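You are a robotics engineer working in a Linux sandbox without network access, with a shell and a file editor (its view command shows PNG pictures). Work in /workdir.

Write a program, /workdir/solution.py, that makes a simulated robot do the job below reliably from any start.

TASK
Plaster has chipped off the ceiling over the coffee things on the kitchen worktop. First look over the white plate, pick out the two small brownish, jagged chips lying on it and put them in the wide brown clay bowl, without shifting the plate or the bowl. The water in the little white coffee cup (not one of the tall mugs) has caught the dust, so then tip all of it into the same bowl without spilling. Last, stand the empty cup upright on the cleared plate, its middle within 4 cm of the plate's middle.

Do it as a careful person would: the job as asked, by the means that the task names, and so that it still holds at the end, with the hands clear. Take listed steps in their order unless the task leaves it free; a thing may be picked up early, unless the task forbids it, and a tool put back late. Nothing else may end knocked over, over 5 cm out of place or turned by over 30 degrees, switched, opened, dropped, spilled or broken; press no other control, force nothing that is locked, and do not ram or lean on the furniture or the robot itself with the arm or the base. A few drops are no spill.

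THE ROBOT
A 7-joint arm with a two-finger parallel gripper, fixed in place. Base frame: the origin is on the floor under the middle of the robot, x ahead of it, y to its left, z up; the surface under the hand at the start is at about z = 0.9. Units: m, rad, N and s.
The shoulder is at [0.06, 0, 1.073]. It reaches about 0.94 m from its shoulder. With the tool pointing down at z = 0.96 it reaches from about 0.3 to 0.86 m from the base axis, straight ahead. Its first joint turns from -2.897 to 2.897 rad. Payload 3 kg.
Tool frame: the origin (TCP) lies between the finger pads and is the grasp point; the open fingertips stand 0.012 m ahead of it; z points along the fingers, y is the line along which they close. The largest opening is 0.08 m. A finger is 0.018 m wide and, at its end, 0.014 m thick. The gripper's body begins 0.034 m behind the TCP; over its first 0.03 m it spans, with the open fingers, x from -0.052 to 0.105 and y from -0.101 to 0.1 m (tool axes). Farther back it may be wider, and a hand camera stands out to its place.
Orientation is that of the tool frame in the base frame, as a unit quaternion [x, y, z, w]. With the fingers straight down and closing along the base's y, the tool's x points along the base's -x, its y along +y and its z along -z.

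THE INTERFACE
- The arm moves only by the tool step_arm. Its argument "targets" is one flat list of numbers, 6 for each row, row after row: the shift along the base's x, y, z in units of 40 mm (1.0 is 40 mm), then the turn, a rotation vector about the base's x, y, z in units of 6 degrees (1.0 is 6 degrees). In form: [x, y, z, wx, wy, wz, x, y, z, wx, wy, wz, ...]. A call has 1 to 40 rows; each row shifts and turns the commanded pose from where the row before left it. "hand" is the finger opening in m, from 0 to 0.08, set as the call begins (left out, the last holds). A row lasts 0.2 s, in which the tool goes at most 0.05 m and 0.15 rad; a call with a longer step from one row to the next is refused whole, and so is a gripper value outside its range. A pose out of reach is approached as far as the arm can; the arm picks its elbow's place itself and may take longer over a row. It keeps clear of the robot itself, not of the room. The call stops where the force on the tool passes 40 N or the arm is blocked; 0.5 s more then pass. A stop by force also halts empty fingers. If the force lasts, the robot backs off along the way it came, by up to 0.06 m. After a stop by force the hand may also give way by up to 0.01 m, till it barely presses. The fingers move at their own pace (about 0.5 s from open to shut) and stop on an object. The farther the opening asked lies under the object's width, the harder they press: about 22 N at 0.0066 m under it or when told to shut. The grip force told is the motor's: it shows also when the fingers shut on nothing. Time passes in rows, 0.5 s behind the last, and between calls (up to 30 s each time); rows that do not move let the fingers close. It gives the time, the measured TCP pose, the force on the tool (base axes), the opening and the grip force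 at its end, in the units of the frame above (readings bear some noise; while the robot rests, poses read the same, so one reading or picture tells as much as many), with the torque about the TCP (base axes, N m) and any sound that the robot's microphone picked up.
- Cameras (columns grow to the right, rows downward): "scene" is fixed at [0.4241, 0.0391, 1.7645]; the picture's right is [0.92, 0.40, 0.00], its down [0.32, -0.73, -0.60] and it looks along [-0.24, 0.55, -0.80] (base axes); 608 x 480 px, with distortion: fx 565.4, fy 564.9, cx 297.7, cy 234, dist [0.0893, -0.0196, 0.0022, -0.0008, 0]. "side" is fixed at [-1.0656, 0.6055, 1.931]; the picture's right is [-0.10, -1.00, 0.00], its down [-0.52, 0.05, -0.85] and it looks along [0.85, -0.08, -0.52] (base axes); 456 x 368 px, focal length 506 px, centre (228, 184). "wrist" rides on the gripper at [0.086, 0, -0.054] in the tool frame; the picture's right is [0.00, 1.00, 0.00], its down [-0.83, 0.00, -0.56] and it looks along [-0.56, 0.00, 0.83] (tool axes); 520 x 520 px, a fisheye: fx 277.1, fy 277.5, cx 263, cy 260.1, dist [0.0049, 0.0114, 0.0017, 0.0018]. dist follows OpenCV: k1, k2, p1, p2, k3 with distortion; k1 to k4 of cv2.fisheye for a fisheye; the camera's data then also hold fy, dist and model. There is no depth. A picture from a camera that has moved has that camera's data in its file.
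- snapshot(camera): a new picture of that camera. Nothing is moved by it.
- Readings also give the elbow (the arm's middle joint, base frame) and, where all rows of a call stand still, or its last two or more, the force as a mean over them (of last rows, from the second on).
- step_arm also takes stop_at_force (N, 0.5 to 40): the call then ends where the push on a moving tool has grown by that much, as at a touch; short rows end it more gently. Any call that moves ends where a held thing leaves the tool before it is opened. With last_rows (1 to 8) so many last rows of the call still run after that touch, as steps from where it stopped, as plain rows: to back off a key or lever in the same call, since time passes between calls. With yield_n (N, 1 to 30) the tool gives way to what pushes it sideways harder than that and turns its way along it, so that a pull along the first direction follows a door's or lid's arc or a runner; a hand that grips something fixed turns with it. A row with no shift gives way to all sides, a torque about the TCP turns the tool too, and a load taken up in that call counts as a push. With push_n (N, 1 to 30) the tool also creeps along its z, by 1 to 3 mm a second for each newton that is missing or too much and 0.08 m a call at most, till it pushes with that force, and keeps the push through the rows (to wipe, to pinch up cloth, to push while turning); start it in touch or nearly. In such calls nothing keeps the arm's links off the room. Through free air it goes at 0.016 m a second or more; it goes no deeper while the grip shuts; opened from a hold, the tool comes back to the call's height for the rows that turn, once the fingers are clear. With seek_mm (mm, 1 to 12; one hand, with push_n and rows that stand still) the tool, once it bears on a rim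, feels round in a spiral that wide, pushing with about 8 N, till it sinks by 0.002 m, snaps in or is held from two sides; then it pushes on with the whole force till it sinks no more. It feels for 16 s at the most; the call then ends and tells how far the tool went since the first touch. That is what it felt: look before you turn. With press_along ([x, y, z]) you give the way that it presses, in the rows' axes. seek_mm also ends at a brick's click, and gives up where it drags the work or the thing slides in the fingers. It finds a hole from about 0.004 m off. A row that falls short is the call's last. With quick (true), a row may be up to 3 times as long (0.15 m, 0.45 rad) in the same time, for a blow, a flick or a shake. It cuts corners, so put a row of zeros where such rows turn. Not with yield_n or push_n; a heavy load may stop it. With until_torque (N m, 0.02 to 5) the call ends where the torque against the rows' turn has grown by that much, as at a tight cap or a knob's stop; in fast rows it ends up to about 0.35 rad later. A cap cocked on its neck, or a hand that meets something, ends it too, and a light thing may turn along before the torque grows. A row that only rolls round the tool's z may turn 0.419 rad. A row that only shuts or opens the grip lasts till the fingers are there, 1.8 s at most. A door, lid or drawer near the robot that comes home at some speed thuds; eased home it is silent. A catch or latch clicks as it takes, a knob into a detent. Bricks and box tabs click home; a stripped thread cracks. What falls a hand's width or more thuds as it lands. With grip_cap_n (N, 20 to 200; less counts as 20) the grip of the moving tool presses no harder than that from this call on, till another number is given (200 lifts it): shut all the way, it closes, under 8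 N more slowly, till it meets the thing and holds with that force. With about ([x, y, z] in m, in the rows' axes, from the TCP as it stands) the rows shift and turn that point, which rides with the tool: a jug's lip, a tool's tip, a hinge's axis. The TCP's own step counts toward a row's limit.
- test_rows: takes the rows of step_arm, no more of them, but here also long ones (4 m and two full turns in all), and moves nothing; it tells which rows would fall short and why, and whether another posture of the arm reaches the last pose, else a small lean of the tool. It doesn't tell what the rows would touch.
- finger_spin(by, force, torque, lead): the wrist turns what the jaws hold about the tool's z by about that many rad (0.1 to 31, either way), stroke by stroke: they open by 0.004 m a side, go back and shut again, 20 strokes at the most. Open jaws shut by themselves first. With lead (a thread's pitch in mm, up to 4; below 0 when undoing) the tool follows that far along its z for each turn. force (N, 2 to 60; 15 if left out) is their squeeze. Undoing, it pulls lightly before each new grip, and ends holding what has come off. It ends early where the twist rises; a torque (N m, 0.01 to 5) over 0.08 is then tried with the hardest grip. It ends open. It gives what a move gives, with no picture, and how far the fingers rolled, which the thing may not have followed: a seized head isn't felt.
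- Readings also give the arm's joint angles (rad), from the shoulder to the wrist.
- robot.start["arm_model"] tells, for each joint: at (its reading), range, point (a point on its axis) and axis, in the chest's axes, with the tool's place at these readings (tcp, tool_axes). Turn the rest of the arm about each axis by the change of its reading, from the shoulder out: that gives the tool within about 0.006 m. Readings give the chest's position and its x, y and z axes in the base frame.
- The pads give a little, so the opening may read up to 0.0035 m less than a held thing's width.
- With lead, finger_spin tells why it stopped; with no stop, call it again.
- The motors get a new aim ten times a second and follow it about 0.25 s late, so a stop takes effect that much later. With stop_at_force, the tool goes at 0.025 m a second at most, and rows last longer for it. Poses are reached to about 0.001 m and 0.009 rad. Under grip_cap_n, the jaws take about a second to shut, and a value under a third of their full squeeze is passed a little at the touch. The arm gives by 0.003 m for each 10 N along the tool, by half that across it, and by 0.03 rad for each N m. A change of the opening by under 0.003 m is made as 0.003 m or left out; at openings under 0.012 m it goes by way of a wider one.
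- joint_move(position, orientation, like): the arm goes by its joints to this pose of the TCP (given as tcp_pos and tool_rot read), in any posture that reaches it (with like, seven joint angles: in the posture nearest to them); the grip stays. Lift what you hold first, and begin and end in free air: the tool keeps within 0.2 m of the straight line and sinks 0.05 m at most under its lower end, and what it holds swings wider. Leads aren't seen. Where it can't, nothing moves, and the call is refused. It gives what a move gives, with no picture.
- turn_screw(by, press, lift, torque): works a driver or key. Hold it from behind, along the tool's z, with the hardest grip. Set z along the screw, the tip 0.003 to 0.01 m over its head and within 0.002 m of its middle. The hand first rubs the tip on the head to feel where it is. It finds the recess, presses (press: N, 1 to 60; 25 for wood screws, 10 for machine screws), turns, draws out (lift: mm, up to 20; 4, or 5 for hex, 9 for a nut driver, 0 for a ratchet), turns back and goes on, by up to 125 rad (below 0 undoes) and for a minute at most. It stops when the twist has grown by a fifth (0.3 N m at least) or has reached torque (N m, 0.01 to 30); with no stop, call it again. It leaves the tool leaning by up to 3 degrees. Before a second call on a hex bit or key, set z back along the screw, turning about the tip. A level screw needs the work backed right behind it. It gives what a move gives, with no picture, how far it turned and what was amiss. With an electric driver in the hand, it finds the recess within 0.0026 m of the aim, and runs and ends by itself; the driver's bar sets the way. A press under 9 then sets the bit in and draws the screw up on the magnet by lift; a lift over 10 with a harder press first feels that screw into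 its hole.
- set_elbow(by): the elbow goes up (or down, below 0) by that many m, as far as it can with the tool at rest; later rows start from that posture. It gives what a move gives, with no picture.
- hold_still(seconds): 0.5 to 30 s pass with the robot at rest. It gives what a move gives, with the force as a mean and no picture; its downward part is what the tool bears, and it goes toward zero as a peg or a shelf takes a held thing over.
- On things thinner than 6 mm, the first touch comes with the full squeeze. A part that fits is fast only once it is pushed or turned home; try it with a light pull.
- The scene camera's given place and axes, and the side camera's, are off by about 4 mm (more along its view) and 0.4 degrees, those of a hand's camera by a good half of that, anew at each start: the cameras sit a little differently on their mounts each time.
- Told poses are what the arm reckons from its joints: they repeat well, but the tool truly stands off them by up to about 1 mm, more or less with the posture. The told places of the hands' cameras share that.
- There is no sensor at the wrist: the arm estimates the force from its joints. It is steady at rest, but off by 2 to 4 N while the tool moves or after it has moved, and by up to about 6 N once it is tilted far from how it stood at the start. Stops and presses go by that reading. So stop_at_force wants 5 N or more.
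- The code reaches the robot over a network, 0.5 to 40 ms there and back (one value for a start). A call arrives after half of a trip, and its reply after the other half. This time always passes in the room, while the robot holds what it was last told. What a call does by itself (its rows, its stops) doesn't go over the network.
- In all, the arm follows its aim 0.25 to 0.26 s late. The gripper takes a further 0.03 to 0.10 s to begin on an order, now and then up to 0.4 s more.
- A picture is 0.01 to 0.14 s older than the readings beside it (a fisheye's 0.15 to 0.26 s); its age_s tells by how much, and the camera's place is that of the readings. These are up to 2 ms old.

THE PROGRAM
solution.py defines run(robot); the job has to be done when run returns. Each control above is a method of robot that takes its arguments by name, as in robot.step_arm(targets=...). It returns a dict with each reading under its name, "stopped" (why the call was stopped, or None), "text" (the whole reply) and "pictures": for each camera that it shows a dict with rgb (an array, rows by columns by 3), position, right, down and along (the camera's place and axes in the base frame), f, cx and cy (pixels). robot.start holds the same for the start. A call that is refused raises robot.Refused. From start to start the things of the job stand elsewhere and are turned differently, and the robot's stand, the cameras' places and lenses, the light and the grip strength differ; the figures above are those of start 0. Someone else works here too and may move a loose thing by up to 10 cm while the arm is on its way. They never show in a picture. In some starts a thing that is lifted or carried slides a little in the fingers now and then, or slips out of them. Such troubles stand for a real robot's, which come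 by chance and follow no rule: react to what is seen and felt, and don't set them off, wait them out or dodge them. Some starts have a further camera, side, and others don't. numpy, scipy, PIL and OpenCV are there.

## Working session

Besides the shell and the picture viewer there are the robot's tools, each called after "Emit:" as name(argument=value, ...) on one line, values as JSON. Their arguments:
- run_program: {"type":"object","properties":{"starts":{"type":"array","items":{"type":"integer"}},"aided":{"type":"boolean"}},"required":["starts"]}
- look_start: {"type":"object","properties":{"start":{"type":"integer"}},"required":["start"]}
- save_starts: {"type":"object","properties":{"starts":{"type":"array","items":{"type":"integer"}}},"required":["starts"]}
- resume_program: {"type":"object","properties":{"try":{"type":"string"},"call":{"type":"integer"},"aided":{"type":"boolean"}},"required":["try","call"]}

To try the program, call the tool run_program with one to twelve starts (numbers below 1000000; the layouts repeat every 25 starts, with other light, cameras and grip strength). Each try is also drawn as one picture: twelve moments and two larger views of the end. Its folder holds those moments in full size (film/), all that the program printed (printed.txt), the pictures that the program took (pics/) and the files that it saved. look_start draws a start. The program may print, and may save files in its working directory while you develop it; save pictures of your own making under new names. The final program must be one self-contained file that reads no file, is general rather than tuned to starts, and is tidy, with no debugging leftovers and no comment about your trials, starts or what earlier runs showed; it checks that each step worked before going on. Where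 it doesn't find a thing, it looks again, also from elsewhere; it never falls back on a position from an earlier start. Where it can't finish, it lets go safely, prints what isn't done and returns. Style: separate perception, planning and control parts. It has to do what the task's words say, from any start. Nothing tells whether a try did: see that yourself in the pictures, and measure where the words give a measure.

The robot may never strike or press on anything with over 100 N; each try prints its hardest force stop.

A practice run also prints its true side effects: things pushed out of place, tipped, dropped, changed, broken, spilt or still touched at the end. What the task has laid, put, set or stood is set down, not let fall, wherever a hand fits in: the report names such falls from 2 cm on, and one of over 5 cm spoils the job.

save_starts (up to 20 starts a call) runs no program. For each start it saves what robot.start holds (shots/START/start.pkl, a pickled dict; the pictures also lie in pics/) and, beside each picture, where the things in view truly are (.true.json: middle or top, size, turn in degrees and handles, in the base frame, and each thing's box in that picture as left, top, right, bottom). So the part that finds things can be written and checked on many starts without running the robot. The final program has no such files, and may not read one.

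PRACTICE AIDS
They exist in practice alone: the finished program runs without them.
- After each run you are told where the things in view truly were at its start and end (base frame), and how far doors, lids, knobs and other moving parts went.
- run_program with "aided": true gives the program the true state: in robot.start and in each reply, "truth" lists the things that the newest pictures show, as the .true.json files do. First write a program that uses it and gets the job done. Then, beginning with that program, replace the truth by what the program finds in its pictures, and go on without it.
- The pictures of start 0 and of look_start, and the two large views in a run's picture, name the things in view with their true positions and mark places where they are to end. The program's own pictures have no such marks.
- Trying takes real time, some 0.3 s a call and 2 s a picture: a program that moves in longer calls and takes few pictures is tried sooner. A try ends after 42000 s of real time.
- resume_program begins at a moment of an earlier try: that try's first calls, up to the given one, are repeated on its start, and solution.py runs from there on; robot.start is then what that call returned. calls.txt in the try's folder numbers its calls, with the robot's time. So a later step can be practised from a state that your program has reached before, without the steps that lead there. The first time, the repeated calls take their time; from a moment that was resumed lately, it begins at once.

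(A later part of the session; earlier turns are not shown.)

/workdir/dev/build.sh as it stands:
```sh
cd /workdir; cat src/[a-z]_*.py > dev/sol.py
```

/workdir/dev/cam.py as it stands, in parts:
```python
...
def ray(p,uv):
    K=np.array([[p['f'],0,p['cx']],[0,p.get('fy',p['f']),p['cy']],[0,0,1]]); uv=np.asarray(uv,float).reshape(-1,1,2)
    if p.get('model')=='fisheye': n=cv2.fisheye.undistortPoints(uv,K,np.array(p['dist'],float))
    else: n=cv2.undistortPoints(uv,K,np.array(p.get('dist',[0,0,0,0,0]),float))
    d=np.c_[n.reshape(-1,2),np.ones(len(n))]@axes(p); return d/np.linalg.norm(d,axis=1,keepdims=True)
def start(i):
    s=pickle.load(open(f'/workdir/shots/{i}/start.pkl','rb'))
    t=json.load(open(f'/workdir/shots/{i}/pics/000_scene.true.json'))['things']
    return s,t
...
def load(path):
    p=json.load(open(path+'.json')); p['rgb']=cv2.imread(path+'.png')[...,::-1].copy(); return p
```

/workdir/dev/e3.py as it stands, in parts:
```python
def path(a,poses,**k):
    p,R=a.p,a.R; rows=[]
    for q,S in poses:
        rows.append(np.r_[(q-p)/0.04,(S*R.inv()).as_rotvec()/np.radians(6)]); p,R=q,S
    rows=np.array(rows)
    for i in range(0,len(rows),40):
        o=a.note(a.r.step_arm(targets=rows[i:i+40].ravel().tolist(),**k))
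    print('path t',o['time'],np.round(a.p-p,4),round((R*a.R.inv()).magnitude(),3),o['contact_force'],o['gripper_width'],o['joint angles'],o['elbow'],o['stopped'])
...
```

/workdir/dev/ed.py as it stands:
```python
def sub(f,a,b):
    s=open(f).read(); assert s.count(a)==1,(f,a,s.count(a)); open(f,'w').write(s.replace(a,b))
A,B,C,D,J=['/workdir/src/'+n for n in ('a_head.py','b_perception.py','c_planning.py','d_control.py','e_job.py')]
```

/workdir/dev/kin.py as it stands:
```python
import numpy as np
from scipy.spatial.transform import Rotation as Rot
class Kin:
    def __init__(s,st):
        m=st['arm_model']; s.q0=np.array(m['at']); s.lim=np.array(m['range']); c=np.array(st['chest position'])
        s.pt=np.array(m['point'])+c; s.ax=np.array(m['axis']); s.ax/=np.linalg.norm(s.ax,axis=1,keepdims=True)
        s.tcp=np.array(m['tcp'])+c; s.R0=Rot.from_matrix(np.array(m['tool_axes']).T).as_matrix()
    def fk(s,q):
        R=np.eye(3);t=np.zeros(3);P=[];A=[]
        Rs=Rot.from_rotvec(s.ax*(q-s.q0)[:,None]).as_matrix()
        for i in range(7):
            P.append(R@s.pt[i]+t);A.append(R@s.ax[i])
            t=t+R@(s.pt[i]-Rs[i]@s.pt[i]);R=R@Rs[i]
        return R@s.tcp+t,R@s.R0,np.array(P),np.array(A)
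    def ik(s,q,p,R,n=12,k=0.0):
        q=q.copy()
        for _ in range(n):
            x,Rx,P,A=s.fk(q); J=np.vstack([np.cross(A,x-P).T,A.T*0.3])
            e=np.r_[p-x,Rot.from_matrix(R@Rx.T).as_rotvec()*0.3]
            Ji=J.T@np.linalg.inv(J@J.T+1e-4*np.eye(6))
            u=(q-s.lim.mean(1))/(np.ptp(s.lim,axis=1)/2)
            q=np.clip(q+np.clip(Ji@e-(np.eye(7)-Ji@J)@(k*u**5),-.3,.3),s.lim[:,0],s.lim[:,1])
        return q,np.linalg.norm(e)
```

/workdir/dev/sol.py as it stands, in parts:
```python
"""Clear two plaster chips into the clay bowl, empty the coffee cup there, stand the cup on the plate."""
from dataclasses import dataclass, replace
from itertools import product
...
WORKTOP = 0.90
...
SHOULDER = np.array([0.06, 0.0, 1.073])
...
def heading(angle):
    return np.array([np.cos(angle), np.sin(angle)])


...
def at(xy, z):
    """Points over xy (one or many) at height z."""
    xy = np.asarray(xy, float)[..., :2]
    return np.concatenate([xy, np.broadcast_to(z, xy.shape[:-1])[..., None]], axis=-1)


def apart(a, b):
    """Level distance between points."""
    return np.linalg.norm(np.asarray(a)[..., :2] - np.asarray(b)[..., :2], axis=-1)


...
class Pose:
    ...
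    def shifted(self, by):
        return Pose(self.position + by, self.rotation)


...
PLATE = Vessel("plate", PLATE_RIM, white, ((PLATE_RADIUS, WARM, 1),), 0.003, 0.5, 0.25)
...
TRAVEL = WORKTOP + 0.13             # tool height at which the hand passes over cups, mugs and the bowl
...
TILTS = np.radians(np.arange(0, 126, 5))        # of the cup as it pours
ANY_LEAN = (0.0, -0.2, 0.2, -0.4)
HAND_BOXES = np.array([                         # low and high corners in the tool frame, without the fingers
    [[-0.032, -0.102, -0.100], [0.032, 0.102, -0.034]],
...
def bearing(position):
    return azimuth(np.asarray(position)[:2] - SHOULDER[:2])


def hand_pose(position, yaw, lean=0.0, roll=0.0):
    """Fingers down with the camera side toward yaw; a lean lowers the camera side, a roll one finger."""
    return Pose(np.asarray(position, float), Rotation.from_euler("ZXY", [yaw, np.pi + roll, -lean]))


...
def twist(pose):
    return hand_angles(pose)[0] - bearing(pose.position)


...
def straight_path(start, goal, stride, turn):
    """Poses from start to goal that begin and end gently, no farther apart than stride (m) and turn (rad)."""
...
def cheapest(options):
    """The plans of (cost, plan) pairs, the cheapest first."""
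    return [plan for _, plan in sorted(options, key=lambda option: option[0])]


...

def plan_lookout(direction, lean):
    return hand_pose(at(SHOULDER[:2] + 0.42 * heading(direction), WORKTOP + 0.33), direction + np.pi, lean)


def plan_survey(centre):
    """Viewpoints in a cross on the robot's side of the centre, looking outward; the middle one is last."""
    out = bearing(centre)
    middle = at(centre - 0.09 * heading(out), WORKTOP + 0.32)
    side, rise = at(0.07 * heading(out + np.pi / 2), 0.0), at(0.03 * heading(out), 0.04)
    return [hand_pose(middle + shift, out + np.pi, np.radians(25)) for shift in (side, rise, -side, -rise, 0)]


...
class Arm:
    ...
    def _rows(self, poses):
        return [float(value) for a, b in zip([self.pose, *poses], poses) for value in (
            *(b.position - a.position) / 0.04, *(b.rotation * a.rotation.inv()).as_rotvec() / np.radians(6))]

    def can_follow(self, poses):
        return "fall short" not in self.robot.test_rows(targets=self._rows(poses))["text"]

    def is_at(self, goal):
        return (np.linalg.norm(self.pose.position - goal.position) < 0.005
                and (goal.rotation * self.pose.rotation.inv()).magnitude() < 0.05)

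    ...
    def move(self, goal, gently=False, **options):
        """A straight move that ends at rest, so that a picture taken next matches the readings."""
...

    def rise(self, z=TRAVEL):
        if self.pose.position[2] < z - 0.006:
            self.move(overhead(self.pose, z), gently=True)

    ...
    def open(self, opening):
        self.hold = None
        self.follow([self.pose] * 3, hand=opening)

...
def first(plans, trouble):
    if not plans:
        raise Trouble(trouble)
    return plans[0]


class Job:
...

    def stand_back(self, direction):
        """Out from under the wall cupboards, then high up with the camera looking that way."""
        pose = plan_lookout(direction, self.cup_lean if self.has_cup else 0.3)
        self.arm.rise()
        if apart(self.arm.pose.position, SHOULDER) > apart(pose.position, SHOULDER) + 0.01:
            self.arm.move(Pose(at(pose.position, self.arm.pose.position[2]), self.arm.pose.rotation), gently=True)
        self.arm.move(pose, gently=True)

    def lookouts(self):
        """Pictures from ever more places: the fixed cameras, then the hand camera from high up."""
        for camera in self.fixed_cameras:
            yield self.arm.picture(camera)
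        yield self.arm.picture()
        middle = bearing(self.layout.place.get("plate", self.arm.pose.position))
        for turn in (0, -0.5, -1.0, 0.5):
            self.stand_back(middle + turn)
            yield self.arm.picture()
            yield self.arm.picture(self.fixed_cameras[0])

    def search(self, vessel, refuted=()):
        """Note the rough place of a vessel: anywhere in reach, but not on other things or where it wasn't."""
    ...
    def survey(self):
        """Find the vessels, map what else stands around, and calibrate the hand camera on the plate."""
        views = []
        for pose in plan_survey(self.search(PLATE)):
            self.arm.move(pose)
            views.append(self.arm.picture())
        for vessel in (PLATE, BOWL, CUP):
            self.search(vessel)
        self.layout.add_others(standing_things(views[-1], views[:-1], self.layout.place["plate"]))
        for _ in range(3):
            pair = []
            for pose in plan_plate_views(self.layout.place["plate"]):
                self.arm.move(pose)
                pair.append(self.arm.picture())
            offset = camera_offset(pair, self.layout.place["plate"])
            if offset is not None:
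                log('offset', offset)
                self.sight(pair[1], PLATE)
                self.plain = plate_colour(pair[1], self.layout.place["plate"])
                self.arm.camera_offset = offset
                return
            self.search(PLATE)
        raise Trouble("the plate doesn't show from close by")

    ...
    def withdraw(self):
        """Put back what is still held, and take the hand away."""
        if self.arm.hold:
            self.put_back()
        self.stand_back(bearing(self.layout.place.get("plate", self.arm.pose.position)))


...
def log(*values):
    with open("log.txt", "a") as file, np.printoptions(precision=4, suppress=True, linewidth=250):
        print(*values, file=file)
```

Emit:
run_program(starts=[522,31,62,93,41,69], aided=true)

```text
start 522: the program ran to its end; ended at 11 s after 12 calls; force stops 0; side effects: none; picture: runs/050_start522/film.png
truly, at the start (base frame, m): plaster flake middle [0.229, 0.561, 0.91], turned 0.0 degrees; clay bowl middle [0.515, 0.576, 0.931], turned 88.0 degrees; plaster flake middle [0.29, 0.6, 0.91], turned 1.0 degrees; coffee cup middle [0.084, 0.747, 0.926], turned 122.0 degrees; side plate middle [0.26, 0.58, 0.908], turned 0.0 degrees; cleaning cloth middle [-0.09, 0.629, 0.905], its own corners [[-0.134, 0.575, 0.903], [-0.129, 0.573, 0.905], [-0.127, 0.574, 0.906], [-0.132, 0.577, 0.909]], 27% lying open
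truly, at the end (base frame, m): plaster flake middle [0.229, 0.561, 0.91], turned 0.0 degrees; clay bowl middle [0.515, 0.576, 0.931], turned 88.0 degrees; plaster flake middle [0.29, 0.6, 0.91], turned 1.0 degrees; coffee cup middle [0.084, 0.747, 0.926], turned 122.0 degrees; side plate middle [0.26, 0.58, 0.908], turned 0.0 degrees
truly, parts that move: spin speed dial turns from 0 (shut) to 120 (open) degrees: 60 at the start, 60 to 60 on the way, 60 at the end; programme dial turns from 0 (shut) to 300 (open) degrees: 0 at the start, 0 to 0 on the way, 0 at the end
direct False; down True ok [ 1.2  -0.57  0.54]; across True ok [ 1.15 -0.22  0.24]; up? True; elbow [ 1.15 -0.22  0.24]; 0 True ok [ 1.19 -0.34  0.18]; 1 True ok [ 1.14 -0.26  0.1 ];

start 31: the program ran to its end; ended at 15 s after 21 calls; force stops 0; side effects: none; picture: runs/050_start31/film.png
truly, at the start (base frame, m): plaster flake middle [0.129, 0.561, 0.91], turned 0.0 degrees; clay bowl middle [0.438, 0.618, 0.931], turned -99.0 degrees; plaster flake middle [0.19, 0.6, 0.91], turned 1.0 degrees; coffee cup middle [-0.013, 0.516, 0.926], turned 125.0 degrees; side plate middle [0.16, 0.58, 0.908], turned 0.0 degrees; cleaning cloth middle [-0.19, 0.629, 0.905], its own corners [[-0.234, 0.575, 0.903], [-0.229, 0.573, 0.905], [-0.227, 0.574, 0.906], [-0.232, 0.577, 0.909]], 27% lying open
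truly, at the end (base frame, m): plaster flake middle [0.129, 0.561, 0.91], turned 0.0 degrees; clay bowl middle [0.438, 0.618, 0.931], turned -99.0 degrees; plaster flake middle [0.19, 0.6, 0.91], turned 1.0 degrees; coffee cup middle [-0.013, 0.516, 0.926], turned 125.0 degrees; side plate middle [0.16, 0.58, 0.908], turned 0.0 degrees; cleaning cloth middle [-0.19, 0.629, 0.905], its own corners [[-0.234, 0.575, 0.903], [-0.229, 0.573, 0.905], [-0.227, 0.574, 0.906], [-0.232, 0.577, 0.909]], 27% lying open; programme dial middle [-0.01, 0.462, 0.763], turned to 0.0 degrees (shut 0.0, open 300.0); spin speed dial middle [-0.11, 0.462, 0.755], turned to 60.0 degrees (shut 0.0, open 120.0)
truly, parts that move: spin speed dial turns from 0 (shut) to 120 (open) degrees: 60 at the start, 60 to 60 on the way, 60 at the end; programme dial turns from 0 (shut) to 300 (open) degrees: 0 at the start, 0 to 0 on the way, 0 at the end
direct False; down True ok [ 0.94 -0.78  0.96]; across False FAIL [ 0.13 -1.68  1.06]; up? False; elbow [ 0.13 -1.68  1.06]; 0 False FAIL [ 0.13 -1.68  1.06]; 1 False FAIL [ 0.13 -1.68  1.06];

start 62: the program ran to its end; ended at 14 s after 21 calls; force stops 0; side effects: none; picture: runs/050_start62/film.png
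truly, at the start (base frame, m): plaster flake middle [0.179, 0.511, 0.91], turned 0.0 degrees; clay bowl middle [0.458, 0.619, 0.931], turned -104.0 degrees; plaster flake middle [0.24, 0.55, 0.91], turned 1.0 degrees; coffee cup middle [0.025, 0.545, 0.926], turned -49.0 degrees; side plate middle [0.21, 0.53, 0.908], turned 0.0 degrees; cleaning cloth middle [-0.14, 0.579, 0.905], its own corners [[-0.184, 0.525, 0.903], [-0.179, 0.523, 0.905], [-0.177, 0.524, 0.906], [-0.182, 0.527, 0.909]], 27% lying open
truly, at the end (base frame, m): plaster flake middle [0.179, 0.511, 0.91], turned 0.0 degrees; clay bowl middle [0.458, 0.619, 0.931], turned -104.0 degrees; plaster flake middle [0.24, 0.55, 0.91], turned 1.0 degrees; coffee cup middle [0.025, 0.545, 0.926], turned -49.0 degrees; side plate middle [0.21, 0.53, 0.908], turned 0.0 degrees; cleaning cloth middle [-0.14, 0.579, 0.905], its own corners [[-0.184, 0.525, 0.903], [-0.179, 0.523, 0.905], [-0.177, 0.524, 0.906], [-0.182, 0.527, 0.909]], 27% lying open; programme dial middle [0.04, 0.412, 0.763], turned to 0.0 degrees (shut 0.0, open 300.0); spin speed dial middle [-0.06, 0.412, 0.755], turned to 60.0 degrees (shut 0.0, open 120.0); half load button middle [-0.158, 0.421, 0.757], slid to -0.0 (shut 0.0, open 0.004); washer start button middle [-0.188, 0.421, 0.757], slid to -0.0 (shut 0.0, open 0.004); washer power button middle [-0.218, 0.421, 0.757], slid to -0.0 (shut 0.0, open 0.004); cream pot middle [0.025, 0.815, 0.933], turned 0.0 degrees
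truly, parts that move: half load button slides from 0 (shut) to 4 (open) mm: -0 at the start, -0 to -0 on the way, -0 at the end; washer start button slides from 0 (shut) to 4 (open) mm: -0 at the start, -0 to -0 on the way, -0 at the end; spin speed dial turns from 0 (shut) to 120 (open) degrees: 60 at the start, 60 to 60 on the way, 60 at the end; washer power button slides from 0 (shut) to 4 (open) mm: -0 at the start, -0 to -0 on the way, -0 at the end; programme dial turns from 0 (shut) to 300 (open) degrees: 0 at the start, 0 to 0 on the way, 0 at the end; soap drawer slides from 0 (shut) to 160 (open) mm: 0 at the start, 0 to 0 on the way, 0 at the end
direct False; down True ok [ 0.79 -0.89  1.03]; across False FAIL [ 0.29 -1.49  1.08]; up? False; elbow [ 0.29 -1.49  1.08]; 0 False FAIL [ 0.29 -1.49  1.08]; 1 False FAIL [ 0.29 -1.49  1.08];

start 93: the program ran to its end; ended at 11 s after 12 calls; force stops 0; side effects: none; picture: runs/050_start93/film.png
truly, at the start (base frame, m): plaster flake middle [0.229, 0.511, 0.91], turned 0.0 degrees; clay bowl middle [0.49, 0.515, 0.931], turned 78.0 degrees; plaster flake middle [0.29, 0.55, 0.91], turned 1.0 degrees; coffee cup middle [0.079, 0.705, 0.926], turned 105.0 degrees; side plate middle [0.26, 0.53, 0.908], turned 0.0 degrees; cleaning cloth middle [-0.09, 0.579, 0.905], its own corners [[-0.134, 0.525, 0.903], [-0.129, 0.523, 0.905], [-0.127, 0.524, 0.906], [-0.132, 0.527, 0.909]], 27% lying open
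truly, at the end (base frame, m): plaster flake middle [0.229, 0.511, 0.91], turned 0.0 degrees; clay bowl middle [0.49, 0.515, 0.931], turned 78.0 degrees; plaster flake middle [0.29, 0.55, 0.91], turned 1.0 degrees; coffee cup middle [0.079, 0.705, 0.926], turned 105.0 degrees; side plate middle [0.26, 0.53, 0.908], turned 0.0 degrees
truly, parts that move: spin speed dial turns from 0 (shut) to 120 (open) degrees: 60 at the start, 60 to 60 on the way, 60 at the end; half load button slides from 0 (shut) to 4 (open) mm: -0 at the start, -0 to -0 on the way, -0 at the end; programme dial turns from 0 (shut) to 300 (open) degrees: 0 at the start, 0 to 0 on the way, 0 at the end; washer start button slides from 0 (shut) to 4 (open) mm: -0 at the start, -0 to -0 on the way, -0 at the end; washer power button slides from 0 (shut) to 4 (open) mm: -0 at the start, -0 to -0 on the way, -0 at the end
direct True; down True ok [ 0.12 -0.38  1.47]; across True ok [ 0.73 -0.47  0.64]; up? True; elbow [ 0.86 -0.43  0.51]; 0 True ok [ 0.85 -0.55  0.43]; 1 True ok [ 0.8  -0.45  0.33];

start 41: the program ran to its end; ended at 10 s after 12 calls; force stops 0; side effects: none; picture: runs/050_start41/film.png
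truly, at the start (base frame, m): plaster flake middle [0.179, 0.561, 0.91], turned 0.0 degrees; clay bowl middle [0.454, 0.657, 0.931], turned 167.0 degrees; plaster flake middle [0.24, 0.6, 0.91], turned 1.0 degrees; coffee cup middle [0.048, 0.573, 0.926], turned 17.0 degrees; side plate middle [0.21, 0.58, 0.908], turned 0.0 degrees; cleaning cloth middle [-0.14, 0.629, 0.905], its own corners [[-0.184, 0.575, 0.903], [-0.179, 0.573, 0.905], [-0.177, 0.574, 0.906], [-0.182, 0.577, 0.909]], 27% lying open; water bottle middle [-0.34, 0.89, 1.059], turned 10.0 degrees
truly, at the end (base frame, m): plaster flake middle [0.179, 0.561, 0.91], turned 0.0 degrees; clay bowl middle [0.454, 0.657, 0.931], turned 167.0 degrees; plaster flake middle [0.24, 0.6, 0.91], turned 1.0 degrees; coffee cup middle [0.048, 0.573, 0.926], turned 17.0 degrees; side plate middle [0.21, 0.58, 0.908], turned 0.0 degrees
truly, parts that move: soap drawer slides from 0 (shut) to 160 (open) mm: 0 at the start, 0 to 0 on the way, 0 at the end
direct True; down True ok [1.96 0.04 0.05]; across True ok [ 1.86 -0.3  -0.41]; up? True; elbow [ 1.86 -0.3  -0.41]; 0 True ok [ 1.88 -0.44 -0.35]; 1 True ok [ 1.84 -0.37 -0.45];

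start 69: the program ran to its end; ended at 11 s after 12 calls; force stops 0; side effects: none; picture: runs/050_start69/film.png
truly, at the start (base frame, m): plaster flake middle [0.229, 0.461, 0.91], turned 0.0 degrees; clay bowl middle [0.527, 0.454, 0.931], turned -21.0 degrees; plaster flake middle [0.29, 0.5, 0.91], turned 1.0 degrees; coffee cup middle [0.068, 0.386, 0.926], turned 73.0 degrees; side plate middle [0.26, 0.48, 0.908], turned 0.0 degrees; cleaning cloth middle [-0.09, 0.529, 0.905], its own corners [[-0.134, 0.475, 0.903], [-0.129, 0.473, 0.905], [-0.127, 0.474, 0.906], [-0.132, 0.477, 0.909]], 27% lying open
truly, at the end (base frame, m): plaster flake middle [0.229, 0.461, 0.91], turned 0.0 degrees; clay bowl middle [0.527, 0.454, 0.931], turned -21.0 degrees; plaster flake middle [0.29, 0.5, 0.91], turned 1.0 degrees; coffee cup middle [0.068, 0.386, 0.926], turned 73.0 degrees; side plate middle [0.26, 0.48, 0.908], turned 0.0 degrees
truly, parts that move: programme dial turns from 0 (shut) to 300 (open) degrees: 0 at the start, 0 to 0 on the way, 0 at the end; spin speed dial turns from 0 (shut) to 120 (open) degrees: 60 at the start, 60 to 60 on the way, 60 at the end; half load button slides from 0 (shut) to 4 (open) mm: -0 at the start, -0 to -0 on the way, -0 at the end; washer start button slides from 0 (shut) to 4 (open) mm: -0 at the start, -0 to -0 on the way, -0 at the end; washer power button slides from 0 (shut) to 4 (open) mm: -0 at the start, -0 to -0 on the way, -0 at the end
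direct True; down True ok [ 1.14 -0.6   0.38]; across True ok [ 1.29 -0.55  0.07]; up? True; elbow [ 1.29 -0.55  0.07]; 0 True ok [ 1.28 -0.65  0.06]; 1 True ok [ 1.26 -0.58 -0.07];
```

```bash
cd /workdir/dev; python3 - <<'EOF'
from ed import *
sub(C,'''ANY_LEAN = (0.0, -0.2, 0.2, -0.4)
''','''LOOKOUTS = np.radians([75, 45, 15, -15])        # bearings; farther left the raised arm meets the robot's own mast
ANY_LEAN = (0.0, -0.2, 0.2, -0.4)
''')
sub(C,'''def plan_lookout(direction, lean):
    return hand_pose(at(SHOULDER[:2] + 0.42 * heading(direction), WORKTOP + 0.33), direction + np.pi, lean)
''','''def plan_lookouts(near, lean=0.3):
    """Viewpoints high up and close to the robot, looking outward; the nearest to a place is first."""
    poses = [hand_pose(at(SHOULDER[:2] + 0.42 * heading(out), WORKTOP + 0.33), out + np.pi, lean) for out in LOOKOUTS]
    return cheapest((apart(pose.position, near), pose) for pose in poses)
''')
sub(D,'''    def rise(self, z=TRAVEL):
''','''    def swing(self, goal):
        """Through free air by the joints, to arrive with the elbow upright."""
        upright = [bearing(goal.position), -0.6, 0.0, 2.3, 0.0, 1.1, float(np.pi - twist(goal))]
        with suppress(self.robot.Refused):
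            self.reading = self.robot.joint_move(position=goal.position.tolist(),
                                                 orientation=goal.rotation.as_quat().tolist(), like=upright)
        log('swing', self.reading['time'], self.reading['joint angles'], self.is_at(goal), self.reading['stopped'])
        if not self.is_at(goal):
            self.move(goal)

    def rise(self, z=TRAVEL):
''')
sub(A,'from dataclasses','from contextlib import suppress\nfrom dataclasses')
sub(J,'''    def stand_back(self, direction):
        """Out from under the wall cupboards, then high up with the camera looking that way."""
        pose = plan_lookout(direction, self.cup_lean if self.has_cup else 0.3)
        self.arm.rise()
''','''    def stand_back(self, pose):
        """Out from under the wall cupboards, and only then up to a lookout."""
        self.arm.rise()
''')
sub(J,'''        middle = bearing(self.layout.place.get("plate", self.arm.pose.position))
        for turn in (0, -0.5, -1.0, 0.5):
            self.stand_back(middle + turn)
''','''        for pose in plan_lookouts(self.arm.pose.position, self.cup_lean if self.has_cup else 0.3):
            self.stand_back(pose)
''')
sub(J,'''        views = []
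        for pose in plan_survey''','''        self.arm.swing(plan_lookouts(self.arm.pose.position)[0])
        views = []
        for pose in plan_survey''')
sub(J,'''        self.stand_back(bearing(self.layout.place.get("plate", self.arm.pose.position)))''','''        self.stand_back(plan_lookouts(self.arm.pose.position)[0])''')
EOF
cd /workdir; sh dev/build.sh; cat dev/sol.py - > solution.py <<'EOF'

def run(robot):
    job = Job(robot); arm = job.arm
    arm.swing(plan_lookouts(arm.pose.position)[0])
    print(arm.reading['time'], arm.reading['joint angles'], end='; ')
    plate = job.search(PLATE); print(plate, end='; ')
    for k, pose in enumerate(plan_survey(plate)[:2]):
        arm.move(pose); print(np.round(arm.reading['joint angles'][:3], 2), end='; ')
    print()
EOF
python3 - <<'EOF'
import pickle
print([s for s in range(100) if pickle.load(open(f'/workdir/shots/{s}/start.pkl','rb'))['tcp_pos'][1]<0.03])
EOF
```

```text
[90]
```

Emit:
run_program(starts=[31,62,93,82,522], aided=true)

```text
start 31: the program crashed; ended at 6 s after 5 calls; force stops 0; side effects: none; picture: runs/051_start31/film.png
truly, at the start (base frame, m): plaster flake middle [0.129, 0.561, 0.91], turned 0.0 degrees; clay bowl middle [0.438, 0.618, 0.931], turned -99.0 degrees; plaster flake middle [0.19, 0.6, 0.91], turned 1.0 degrees; coffee cup middle [-0.013, 0.516, 0.926], turned 125.0 degrees; side plate middle [0.16, 0.58, 0.908], turned 0.0 degrees; cleaning cloth middle [-0.19, 0.629, 0.905], its own corners [[-0.234, 0.575, 0.903], [-0.229, 0.573, 0.905], [-0.227, 0.574, 0.906], [-0.232, 0.577, 0.909]], 27% lying open
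truly, at the end (base frame, m): plaster flake middle [0.129, 0.561, 0.91], turned 0.0 degrees; clay bowl middle [0.438, 0.618, 0.931], turned -99.0 degrees; plaster flake middle [0.19, 0.6, 0.91], turned 1.0 degrees; coffee cup middle [-0.013, 0.516, 0.926], turned 125.0 degrees; side plate middle [0.16, 0.58, 0.908], turned 0.0 degrees; cleaning cloth middle [-0.19, 0.629, 0.905], its own corners [[-0.234, 0.575, 0.903], [-0.229, 0.573, 0.905], [-0.227, 0.574, 0.906], [-0.232, 0.577, 0.909]], 27% lying open
Traceback (most recent call last):
  File "solution.py", line 1097, in run
    arm.swing(plan_lookouts(arm.pose.position)[0])
    ~~~~~~~~~^^^^^^^^^^^^^^^^^^^^^^^^^^^^^^^^^^^^^
  File "solution.py", line 696, in swing
    self.move(goal)
    ~~~~~~~~~^^^^^^
  File "solution.py", line 686, in move
    raise Trouble("the arm doesn't get where it has to go")
<run_path>.Trouble: the arm doesn't get where it has to go

start 62: the program crashed; ended at 6 s after 5 calls; force stops 0; side effects: none; picture: runs/051_start62/film.png
truly, at the start (base frame, m): plaster flake middle [0.179, 0.511, 0.91], turned 0.0 degrees; clay bowl middle [0.458, 0.619, 0.931], turned -104.0 degrees; plaster flake middle [0.24, 0.55, 0.91], turned 1.0 degrees; coffee cup middle [0.025, 0.545, 0.926], turned -49.0 degrees; side plate middle [0.21, 0.53, 0.908], turned 0.0 degrees; cleaning cloth middle [-0.14, 0.579, 0.905], its own corners [[-0.184, 0.525, 0.903], [-0.179, 0.523, 0.905], [-0.177, 0.524, 0.906], [-0.182, 0.527, 0.909]], 27% lying open
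truly, at the end (base frame, m): plaster flake middle [0.179, 0.511, 0.91], turned 0.0 degrees; clay bowl middle [0.458, 0.619, 0.931], turned -104.0 degrees; plaster flake middle [0.24, 0.55, 0.91], turned 1.0 degrees; coffee cup middle [0.025, 0.545, 0.926], turned -49.0 degrees; side plate middle [0.21, 0.53, 0.908], turned 0.0 degrees; cleaning cloth middle [-0.14, 0.579, 0.905], its own corners [[-0.184, 0.525, 0.903], [-0.179, 0.523, 0.905], [-0.177, 0.524, 0.906], [-0.182, 0.527, 0.909]], 27% lying open
Traceback (most recent call last):
  File "solution.py", line 1097, in run
    arm.swing(plan_lookouts(arm.pose.position)[0])
    ~~~~~~~~~^^^^^^^^^^^^^^^^^^^^^^^^^^^^^^^^^^^^^
  File "solution.py", line 696, in swing
    self.move(goal)
    ~~~~~~~~~^^^^^^
  File "solution.py", line 686, in move
    raise Trouble("the arm doesn't get where it has to go")
<run_path>.Trouble: the arm doesn't get where it has to go

start 93: the program ran to its end; ended at 6 s after 4 calls; force stops 0; side effects: none; picture: runs/051_start93/film.png
truly, at the start (base frame, m): plaster flake middle [0.229, 0.511, 0.91], turned 0.0 degrees; clay bowl middle [0.49, 0.515, 0.931], turned 78.0 degrees; plaster flake middle [0.29, 0.55, 0.91], turned 1.0 degrees; coffee cup middle [0.079, 0.705, 0.926], turned 105.0 degrees; side plate middle [0.26, 0.53, 0.908], turned 0.0 degrees; cleaning cloth middle [-0.09, 0.579, 0.905], its own corners [[-0.134, 0.525, 0.903], [-0.129, 0.523, 0.905], [-0.127, 0.524, 0.906], [-0.132, 0.527, 0.909]], 27% lying open
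truly, at the end (base frame, m): plaster flake middle [0.229, 0.511, 0.91], turned 0.0 degrees; clay bowl middle [0.49, 0.515, 0.931], turned 78.0 degrees; plaster flake middle [0.29, 0.55, 0.91], turned 1.0 degrees; coffee cup middle [0.079, 0.705, 0.926], turned 105.0 degrees; side plate middle [0.26, 0.53, 0.908], turned 0.0 degrees
3.1 [1.276, -0.621, 0.026, 2.344, 0.019, 1.121, -0.017]; [0.264 0.528]; [ 1.23 -0.5   0.12]; [ 1.18 -0.42  0.02];

start 82: the program ran to its end; ended at 6 s after 4 calls; force stops 0; side effects: none; picture: runs/051_start82/film.png
truly, at the start (base frame, m): plaster flake middle [0.179, 0.511, 0.91], turned 0.0 degrees; clay bowl middle [0.429, 0.469, 0.931], turned 81.0 degrees; plaster flake middle [0.24, 0.55, 0.91], turned 1.0 degrees; coffee cup middle [0.042, 0.416, 0.926], turned 18.0 degrees; side plate middle [0.21, 0.53, 0.908], turned 0.0 degrees; cleaning cloth middle [-0.14, 0.579, 0.905], its own corners [[-0.184, 0.525, 0.903], [-0.179, 0.523, 0.905], [-0.177, 0.524, 0.906], [-0.182, 0.527, 0.909]], 27% lying open
truly, at the end (base frame, m): plaster flake middle [0.179, 0.511, 0.91], turned 0.0 degrees; clay bowl middle [0.429, 0.469, 0.931], turned 81.0 degrees; plaster flake middle [0.24, 0.55, 0.91], turned 1.0 degrees; coffee cup middle [0.042, 0.416, 0.926], turned 18.0 degrees; side plate middle [0.21, 0.53, 0.908], turned 0.0 degrees
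3.2 [1.272, -0.62, 0.026, 2.34, 0.021, 1.124, -0.019]; [0.213 0.528]; [ 1.28 -0.56  0.15]; [ 1.23 -0.47  0.04];

start 522: the program ran to its end; ended at 6 s after 4 calls; force stops 0; side effects: none; picture: runs/051_start522/film.png
truly, at the start (base frame, m): plaster flake middle [0.229, 0.561, 0.91], turned 0.0 degrees; clay bowl middle [0.515, 0.576, 0.931], turned 88.0 degrees; plaster flake middle [0.29, 0.6, 0.91], turned 1.0 degrees; coffee cup middle [0.084, 0.747, 0.926], turned 122.0 degrees; side plate middle [0.26, 0.58, 0.908], turned 0.0 degrees; cleaning cloth middle [-0.09, 0.629, 0.905], its own corners [[-0.134, 0.575, 0.903], [-0.129, 0.573, 0.905], [-0.127, 0.574, 0.906], [-0.132, 0.577, 0.909]], 27% lying open
truly, at the end (base frame, m): plaster flake middle [0.229, 0.561, 0.91], turned 0.0 degrees; clay bowl middle [0.515, 0.576, 0.931], turned 88.0 degrees; plaster flake middle [0.29, 0.6, 0.91], turned 1.0 degrees; coffee cup middle [0.084, 0.747, 0.926], turned 122.0 degrees; side plate middle [0.26, 0.58, 0.908], turned 0.0 degrees
2.9 [1.295, -0.62, 0.01, 2.342, 0.012, 1.121, -0.012]; [0.255 0.588]; [ 1.25 -0.34  0.13]; [ 1.21 -0.26  0.04];
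```

```bash
cd /workdir; for s in 31 62; do cat runs/051_start$s/calls.txt; cut -c1-260 runs/051_start$s/log.txt; done; cat dev/sol.py - > solution.py <<'EOF'

def run(robot):
    job = Job(robot); arm = job.arm
    print(robot.start['joint angles'])
    def jm(name, goal, like):
        try:
            kw = dict(like=like) if like else {}
            arm.reading = robot.joint_move(position=goal.position.tolist(), orientation=goal.rotation.as_quat().tolist(), **kw)
            print(name, 'ok', arm.reading['time'], arm.reading['joint angles']); return True
        except robot.Refused as e:
            print(name, str(e)[:200]); return False
    def ok(goal): return arm.can_follow(straight_path(arm.pose, goal, 0.045, 0.13))
    for goal in plan_lookouts(arm.pose.position):
        if jm('like', goal, [bearing(goal.position), -0.6, 0.0, 2.3, 0.0, 1.1, 0.0]): return
    for dz in (0, -0.05, -0.1, -0.15, -0.2):
        for dy in (0.05, 0.1, 0.15): print(int(ok(arm.pose.shifted([0, dy, dz]))), end='')
        print(end=' ')
    arm.reading = robot.set_elbow(by=0.1); print(arm.reading['joint angles'], arm.reading['text'][-200:])
EOF
```

```text
1 3.3 s step_arm
2 4.0 s step_arm
3 4.8 s step_arm
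4 5.5 s step_arm
swing 0.0 [0.967, -0.707, 0.742, 2.039, 0.456, 1.655, 1.614] False None
  rows 18 [-0.0633, 0.373, 1.2468] err [-232.   -32.7   16.8] F [-2.8, -0.2, -1.8] w 0.0799 0.0 q [-0.007, -1.482, 0.702, 2.004, 0.969, 2.222, 0.541] el [-0.249, 0.0551, 1.1638] 
  rows 14 [-0.0635, 0.3729, 1.2467] err [-232.2  -32.8   16.7] F [-2.6, -0.2, -1.8] w 0.0799 0.1 q [-0.007, -1.482, 0.702, 2.004, 0.969, 2.222, 0.543] el [-0.249, 0.0551, 1.1638] 
  rows 14 [-0.0635, 0.3729, 1.2467] err [-232.2  -32.8   16.7] F [-2.6, -0.2, -1.8] w 0.0799 0.1 q [-0.007, -1.482, 0.702, 2.004, 0.969, 2.222, 0.543] el [-0.249, 0.0551, 1.1638] 
  rows 14 [-0.0635, 0.3729, 1.2467] err [-232.2  -32.8   16.7] F [-2.7, -0.2, -1.8] w 0.0799 0.1 q [-0.007, -1.482, 0.702, 2.004, 0.969, 2.222, 0.543] el [-0.249, 0.0551, 1.1638] 
1 2.9 s step_arm
2 4.3 s step_arm
3 5.0 s step_arm
4 5.8 s step_arm
swing 0.0 [0.761, -0.859, 0.86, 2.121, 0.614, 1.651, 1.466] False None
  rows 18 [-0.0576, 0.3803, 1.2151] err [-226.3  -25.4  -14.9] F [-0.3, -0.9, 1.4] w 0.08 0.0 q [0.037, -1.506, 0.763, 2.082, 0.986, 2.15, 0.545] el [-0.2532, 0.0459, 1.1531] 
  rows 14 [-0.0413, 0.3817, 1.2163] err [-210.   -24.   -13.7] F [-0.6, -1.3, 1.5] w 0.08 0.1 q [-0.113, -1.618, 0.693, 2.08, 1.047, 2.255, 0.36] el [-0.2509, 0.0879, 1.1221] 
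  rows 13 [-0.0413, 0.3817, 1.2163] err [-210.   -24.   -13.7] F [-0.5, -1.1, 1.6] w 0.08 0.1 q [-0.113, -1.618, 0.695, 2.08, 1.047, 2.255, 0.361] el [-0.2509, 0.0879, 1.1221] 
  rows 13 [-0.0413, 0.3817, 1.2163] err [-210.   -24.   -13.7] F [-0.5, -1.2, 1.5] w 0.08 0.1 q [-0.113, -1.618, 0.695, 2.08, 1.047, 2.255, 0.361] el [-0.2509, 0.0879, 1.1221] 
```

Emit:
run_program(starts=[31,62], aided=true)

```text
start 31: the program ran to its end; ended at 1 s after 20 calls; force stops 0; side effects: none; picture: runs/052_start31/film.png
truly, at the start (base frame, m): plaster flake middle [0.129, 0.561, 0.91], turned 0.0 degrees; clay bowl middle [0.438, 0.618, 0.931], turned -99.0 degrees; plaster flake middle [0.19, 0.6, 0.91], turned 1.0 degrees; coffee cup middle [-0.013, 0.516, 0.926], turned 125.0 degrees; side plate middle [0.16, 0.58, 0.908], turned 0.0 degrees; cleaning cloth middle [-0.19, 0.629, 0.905], its own corners [[-0.234, 0.575, 0.903], [-0.229, 0.573, 0.905], [-0.227, 0.574, 0.906], [-0.232, 0.577, 0.909]], 27% lying open
truly, at the end (base frame, m): plaster flake middle [0.129, 0.561, 0.91], turned 0.0 degrees; clay bowl middle [0.438, 0.618, 0.931], turned -99.0 degrees; plaster flake middle [0.19, 0.6, 0.91], turned 1.0 degrees; coffee cup middle [-0.013, 0.516, 0.926], turned 125.0 degrees; side plate middle [0.16, 0.58, 0.908], turned 0.0 degrees; cleaning cloth middle [-0.19, 0.629, 0.905], its own corners [[-0.234, 0.575, 0.903], [-0.229, 0.573, 0.905], [-0.227, 0.574, 0.906], [-0.232, 0.577, 0.909]], 27% lying open
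[0.967, -0.707, 0.742, 2.039, 0.456, 1.655, 1.614]
like it found no way there; nothing moved
like it found no way there; nothing moved
like it found no way there; nothing moved
like it found no way there; nothing moved
110 111 111 111 111 [0.967, -0.707, 0.742, 2.039, 0.456, 1.655, 1.614] 655, 1.614]
elbow: [-0.076, -0.0991, 1.3532]
out of reach, approached as far as the arm can: row 1
chest position: [0.0, 0.0001, 1.0731]
chest axes: [[1.0, 0.0, 0.0], [0.0, 1.0, 0.0], [0.0, 0.0, 1.0]]

start 62: the program ran to its end; ended at 1 s after 20 calls; force stops 0; side effects: none; picture: runs/052_start62/film.png
truly, at the start (base frame, m): plaster flake middle [0.179, 0.511, 0.91], turned 0.0 degrees; clay bowl middle [0.458, 0.619, 0.931], turned -104.0 degrees; plaster flake middle [0.24, 0.55, 0.91], turned 1.0 degrees; coffee cup middle [0.025, 0.545, 0.926], turned -49.0 degrees; side plate middle [0.21, 0.53, 0.908], turned 0.0 degrees; cleaning cloth middle [-0.14, 0.579, 0.905], its own corners [[-0.184, 0.525, 0.903], [-0.179, 0.523, 0.905], [-0.177, 0.524, 0.906], [-0.182, 0.527, 0.909]], 27% lying open
truly, at the end (base frame, m): plaster flake middle [0.179, 0.511, 0.91], turned 0.0 degrees; clay bowl middle [0.458, 0.619, 0.931], turned -104.0 degrees; plaster flake middle [0.24, 0.55, 0.91], turned 1.0 degrees; coffee cup middle [0.025, 0.545, 0.926], turned -49.0 degrees; side plate middle [0.21, 0.53, 0.908], turned 0.0 degrees; cleaning cloth middle [-0.14, 0.579, 0.905], its own corners [[-0.184, 0.525, 0.903], [-0.179, 0.523, 0.905], [-0.177, 0.524, 0.906], [-0.182, 0.527, 0.909]], 27% lying open
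[0.761, -0.859, 0.86, 2.121, 0.614, 1.651, 1.466]
like it found no way there; nothing moved
like it found no way there; nothing moved
like it found no way there; nothing moved
like it found no way there; nothing moved
110 111 111 111 111 [0.862, -0.778, 0.824, 2.131, 0.541, 1.597, 1.534]  1.534]
elbow: [-0.1041, -0.099, 1.337]
out of reach, approached as far as the arm can: row 1
chest position: [-0.0001, -0.0001, 1.0731]
chest axes: [[1.0, 0.0, 0.0], [0.0, 1.0, 0.0], [0.0, 0.0, 1.0]]
```

```bash
cd /workdir; python3 - <<'EOF'
import sys; sys.path.insert(0,'dev')
import pickle,numpy as np,cv2,glob
from cam import *
from kin import Kin
for s in (31,62):
    d=pickle.load(open(f'shots/{s}/start.pkl','rb')); k=Kin(d)
    for q in (d['joint angles'],[-0.007, -1.482, 0.702, 2.004, 0.969, 2.222, 0.541]):
        x,R,P,A=k.fk(np.array(q)); print(s,x.round(3),P[1:].round(3).tolist())
    print({c:d['pictures'][c]['position'] for c in d['pictures']})
ims=[]
for f in ['shots/31/pics/000_scene.png','shots/31/pics/000_side.png','shots/62/pics/000_scene.png','shots/62/pics/000_side.png']:
    im=cv2.imread(f); ims.append(cv2.resize(im,(456,368)))
cv2.imwrite('v/a.png',np.vstack([np.hstack(ims[:2]),np.hstack(ims[2:])]))
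EOF
```

```text
31 [-0.134  0.363  1.252] [[0.06, 0.0, 1.073], [-0.057, -0.169, 1.313], [-0.076, -0.099, 1.353], [-0.13, 0.275, 1.459], [-0.13, 0.275, 1.459], [-0.134, 0.363, 1.352]]
31 [-0.063  0.373  1.246] [[0.06, 0.0, 1.073], [-0.255, 0.002, 1.101], [-0.249, 0.056, 1.164], [-0.135, 0.302, 1.448], [-0.135, 0.302, 1.448], [-0.07, 0.371, 1.346]]
{'scene': array([-0.6368,  0.46  ,  1.997 ]), 'wrist': array([-0.22  ,  0.3632,  1.3075]), 'side': array([ 0.5646, -0.2501,  2.0078])}
62 [-0.13   0.372  1.211] [[0.06, -0.0, 1.073], [-0.113, -0.165, 1.28], [-0.131, -0.096, 1.32], [-0.139, 0.285, 1.418], [-0.139, 0.285, 1.418], [-0.13, 0.372, 1.311]]
62 [-0.064  0.373  1.246] [[0.06, -0.0, 1.073], [-0.255, 0.002, 1.101], [-0.249, 0.055, 1.164], [-0.135, 0.302, 1.448], [-0.135, 0.302, 1.448], [-0.07, 0.37, 1.346]]
{'scene': array([ 0.4896, -0.1536,  1.6331]), 'wrist': array([-0.2149,  0.3722,  1.2658]), 'side': array([-0.7707,  0.5195,  1.8449])}
```

View /workdir/v/a.png

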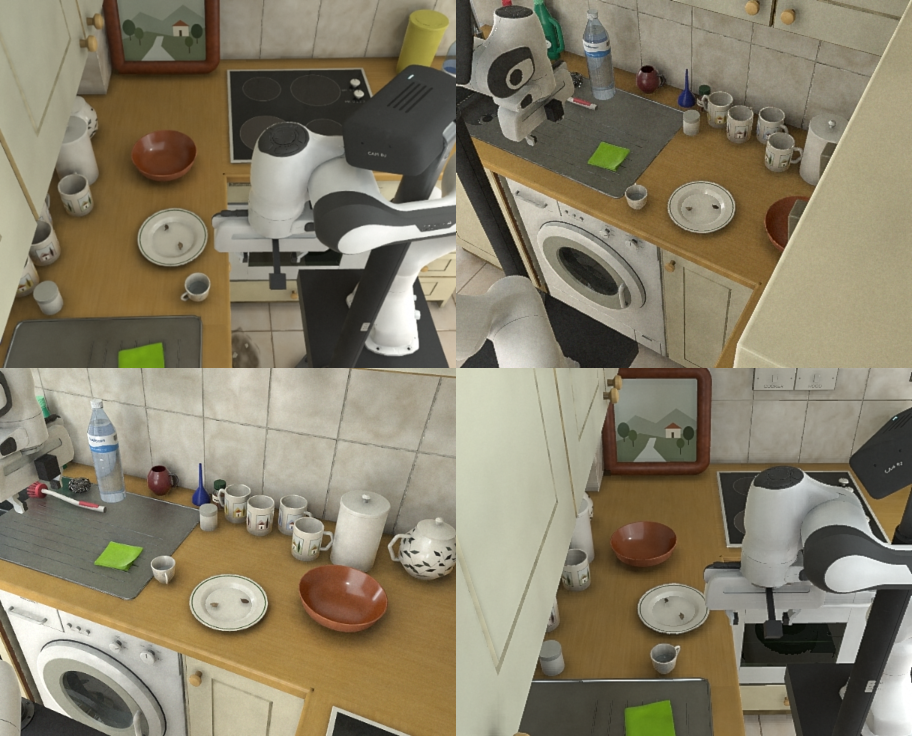

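```bash
cd /workdir; python3 - <<'EOF'
import sys; sys.path.insert(0,'dev')
import pickle,numpy as np,cv2,glob
from cam import *
def pic(s,c): return pickle.load(open(f'shots/{s}/start.pkl','rb'))['pictures'][c]
def sc(p,uv): h,w=p['rgb'].shape[:2]; return (uv[0]*w/456,uv[1]*h/368)
def onz(p,uv,z): d=ray(p,uv)[0]; o=np.array(p['position']); return (o+d*(z-o[2])/d[2]).round(3)
a=pic(31,'scene'); b=pic(31,'side'); c=pic(62,'side')
print('31 label',onz(a,sc(a,(365,327)),1.088),'62 label',onz(c,sc(c,(413,318)),1.088))
for uv in ((14,150),(64,265)):
    print([onz(b,sc(b,uv),z).tolist() for z in (0.8,0.9,1.0,1.1,1.2,1.3)])
for s,cam,uv in [(5,'scene',(490,382)),(13,'side',(309,277)),(15,'side',(336,342)),(36,'side',(314,293))]: print(s,onz(pic(s,cam),uv,1.088),onz(pic(s,cam),uv,1.0))
print(onz(a,sc(a,(365,327)),1.0),onz(c,sc(c,(413,318)),1.0))
d=pickle.load(open('shots/31/start.pkl','rb')); print(d.keys()); print(d['text'][:1500])
EOF
```

```text
31 label [-0.189  0.173  1.088] 62 label [-0.186  0.17   1.088]
[[-0.695, 0.499, 0.8], [-0.591, 0.437, 0.9], [-0.486, 0.375, 1.0], [-0.382, 0.313, 1.1], [-0.278, 0.251, 1.2], [-0.174, 0.189, 1.3]]
[[-0.226, 0.222, 0.8], [-0.161, 0.182, 0.9], [-0.095, 0.143, 1.0], [-0.03, 0.104, 1.1], [0.036, 0.065, 1.2], [0.101, 0.026, 1.3]]
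5 [-0.176  0.176  1.088] [-0.093  0.132  1.   ]
13 [-0.185  0.169  1.088] [-0.106  0.165  1.   ]
15 [-0.181  0.162  1.088] [-0.123  0.117  1.   ]
36 [-0.184  0.169  1.088] [-0.087  0.166  1.   ]
[-0.145  0.145  1.   ] [-0.118  0.129  1.   ]
dict_keys(['stopped', 'text', 'time', 'tcp_pos', 'tool_rot', 'contact_force', 'moment', 'gripper_width', 'gripper_force', 'joint angles', 'elbow', 'chest position', 'chest axes', 'pictures', 'arm_model'])
time: 0.0
tcp_pos: [-0.1338, 0.3632, 1.2522]
tool_rot: [-0.001, 1.0, 0.0, 0.0]
contact_force: [0.0, 0.0, 0.0]
moment: [0.0, 0.0, 0.0]
gripper_width: 0.0799
gripper_force: 0.1
joint angles: [0.967, -0.707, 0.742, 2.039, 0.456, 1.655, 1.614]
elbow: [-0.076, -0.0991, 1.3532]
chest position: [0.0, 0.0001, 1.0731]
chest axes: [[1.0, 0.0, 0.0], [0.0, 1.0, 0.0], [0.0, 0.0, 1.0]]
```

```bash
cd /workdir; cat dev/sol.py - > solution.py <<'EOF'

def run(robot):
    job = Job(robot); arm = job.arm
    def polar(b, r, z, lean=0.0):
        b = np.radians(b); return hand_pose(at(SHOULDER[:2] + r * heading(b), z), b + np.pi, lean)
    def test(poses):
        t = robot.test_rows(targets=arm._rows(poses))['text']
        return 'ok' if 'fall short' not in t else t.split('(row ')[1][:1] + ('B' if 'body' in t else 'r')
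    for b in (135, 150):
      for z in (1.12, 1.18, 1.24):
        print(b, z, end=': ')
        for lean in (-0.3, 0, 0.3):
            for r in (0.12, 0.16, 0.2):
                print(test([polar(b, 0.42, z), polar(b, 0.3, z, lean), polar(b, r, z, lean), polar(120, r, z, lean), polar(100, r, z, lean), polar(75, r, z, lean), polar(75, 0.42, 1.23, 0.3)]), end=' ')
            print(end='| ')
        print()
EOF
```

```text
(no output)
```

Emit:
run_program(starts=[31,62], aided=true)

```text
start 31: the program ran to its end; ended at 1 s after 54 calls; force stops 0; side effects: none; picture: runs/053_start31/film.png
truly, at the start (base frame, m): plaster flake middle [0.129, 0.561, 0.91], turned 0.0 degrees; clay bowl middle [0.438, 0.618, 0.931], turned -99.0 degrees; plaster flake middle [0.19, 0.6, 0.91], turned 1.0 degrees; coffee cup middle [-0.013, 0.516, 0.926], turned 125.0 degrees; side plate middle [0.16, 0.58, 0.908], turned 0.0 degrees; cleaning cloth middle [-0.19, 0.629, 0.905], its own corners [[-0.234, 0.575, 0.903], [-0.229, 0.573, 0.905], [-0.227, 0.574, 0.906], [-0.232, 0.577, 0.909]], 27% lying open
truly, at the end (base frame, m): plaster flake middle [0.129, 0.561, 0.91], turned 0.0 degrees; clay bowl middle [0.438, 0.618, 0.931], turned -99.0 degrees; plaster flake middle [0.19, 0.6, 0.91], turned 1.0 degrees; coffee cup middle [-0.013, 0.516, 0.926], turned 125.0 degrees; side plate middle [0.16, 0.58, 0.908], turned 0.0 degrees; cleaning cloth middle [-0.19, 0.629, 0.905], its own corners [[-0.234, 0.575, 0.903], [-0.229, 0.573, 0.905], [-0.227, 0.574, 0.906], [-0.232, 0.577, 0.909]], 27% lying open
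135 1.12: 2B 2B 2B | 2B 2B 2B | 2B 2B 2B | 
135 1.18: 2B 2B 2B | 2B 2B 2B | 2B 2B 2B | 
135 1.24: 1B 1B 1B | 1B 1B 1B | 1B 1B 1B | 
150 1.12: 2B 2B 2B | 2B 2B 2B | 2B 2B 2B | 
150 1.18: 1B 1B 1B | 1B 1B 1B | 1B 1B 1B | 
150 1.24: 1B 1B 1B | 1B 1B 1B | 1B 1B 1B |

start 62: the program ran to its end; ended at 1 s after 54 calls; force stops 0; side effects: none; picture: runs/053_start62/film.png
truly, at the start (base frame, m): plaster flake middle [0.179, 0.511, 0.91], turned 0.0 degrees; clay bowl middle [0.458, 0.619, 0.931], turned -104.0 degrees; plaster flake middle [0.24, 0.55, 0.91], turned 1.0 degrees; coffee cup middle [0.025, 0.545, 0.926], turned -49.0 degrees; side plate middle [0.21, 0.53, 0.908], turned 0.0 degrees; cleaning cloth middle [-0.14, 0.579, 0.905], its own corners [[-0.184, 0.525, 0.903], [-0.179, 0.523, 0.905], [-0.177, 0.524, 0.906], [-0.182, 0.527, 0.909]], 27% lying open
truly, at the end (base frame, m): plaster flake middle [0.179, 0.511, 0.91], turned 0.0 degrees; clay bowl middle [0.458, 0.619, 0.931], turned -104.0 degrees; plaster flake middle [0.24, 0.55, 0.91], turned 1.0 degrees; coffee cup middle [0.025, 0.545, 0.926], turned -49.0 degrees; side plate middle [0.21, 0.53, 0.908], turned 0.0 degrees; cleaning cloth middle [-0.14, 0.579, 0.905], its own corners [[-0.184, 0.525, 0.903], [-0.179, 0.523, 0.905], [-0.177, 0.524, 0.906], [-0.182, 0.527, 0.909]], 27% lying open
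135 1.12: 2B 2B 2B | 2B 2B 2B | 2B 2B 2B | 
135 1.18: 2B 2B 2B | 2B 2B 2B | 2B 2B 2B | 
135 1.24: 1B 1B 1B | 1B 1B 1B | 1B 1B 1B | 
150 1.12: 2B 2B 2B | 2B 2B 2B | 2B 2B 2B | 
150 1.18: 2B 2B 2B | 2B 2B 2B | 2B 2B 2B | 
150 1.24: 1B 1B 1B | 1B 1B 1B | 1B 1B 1B |
```

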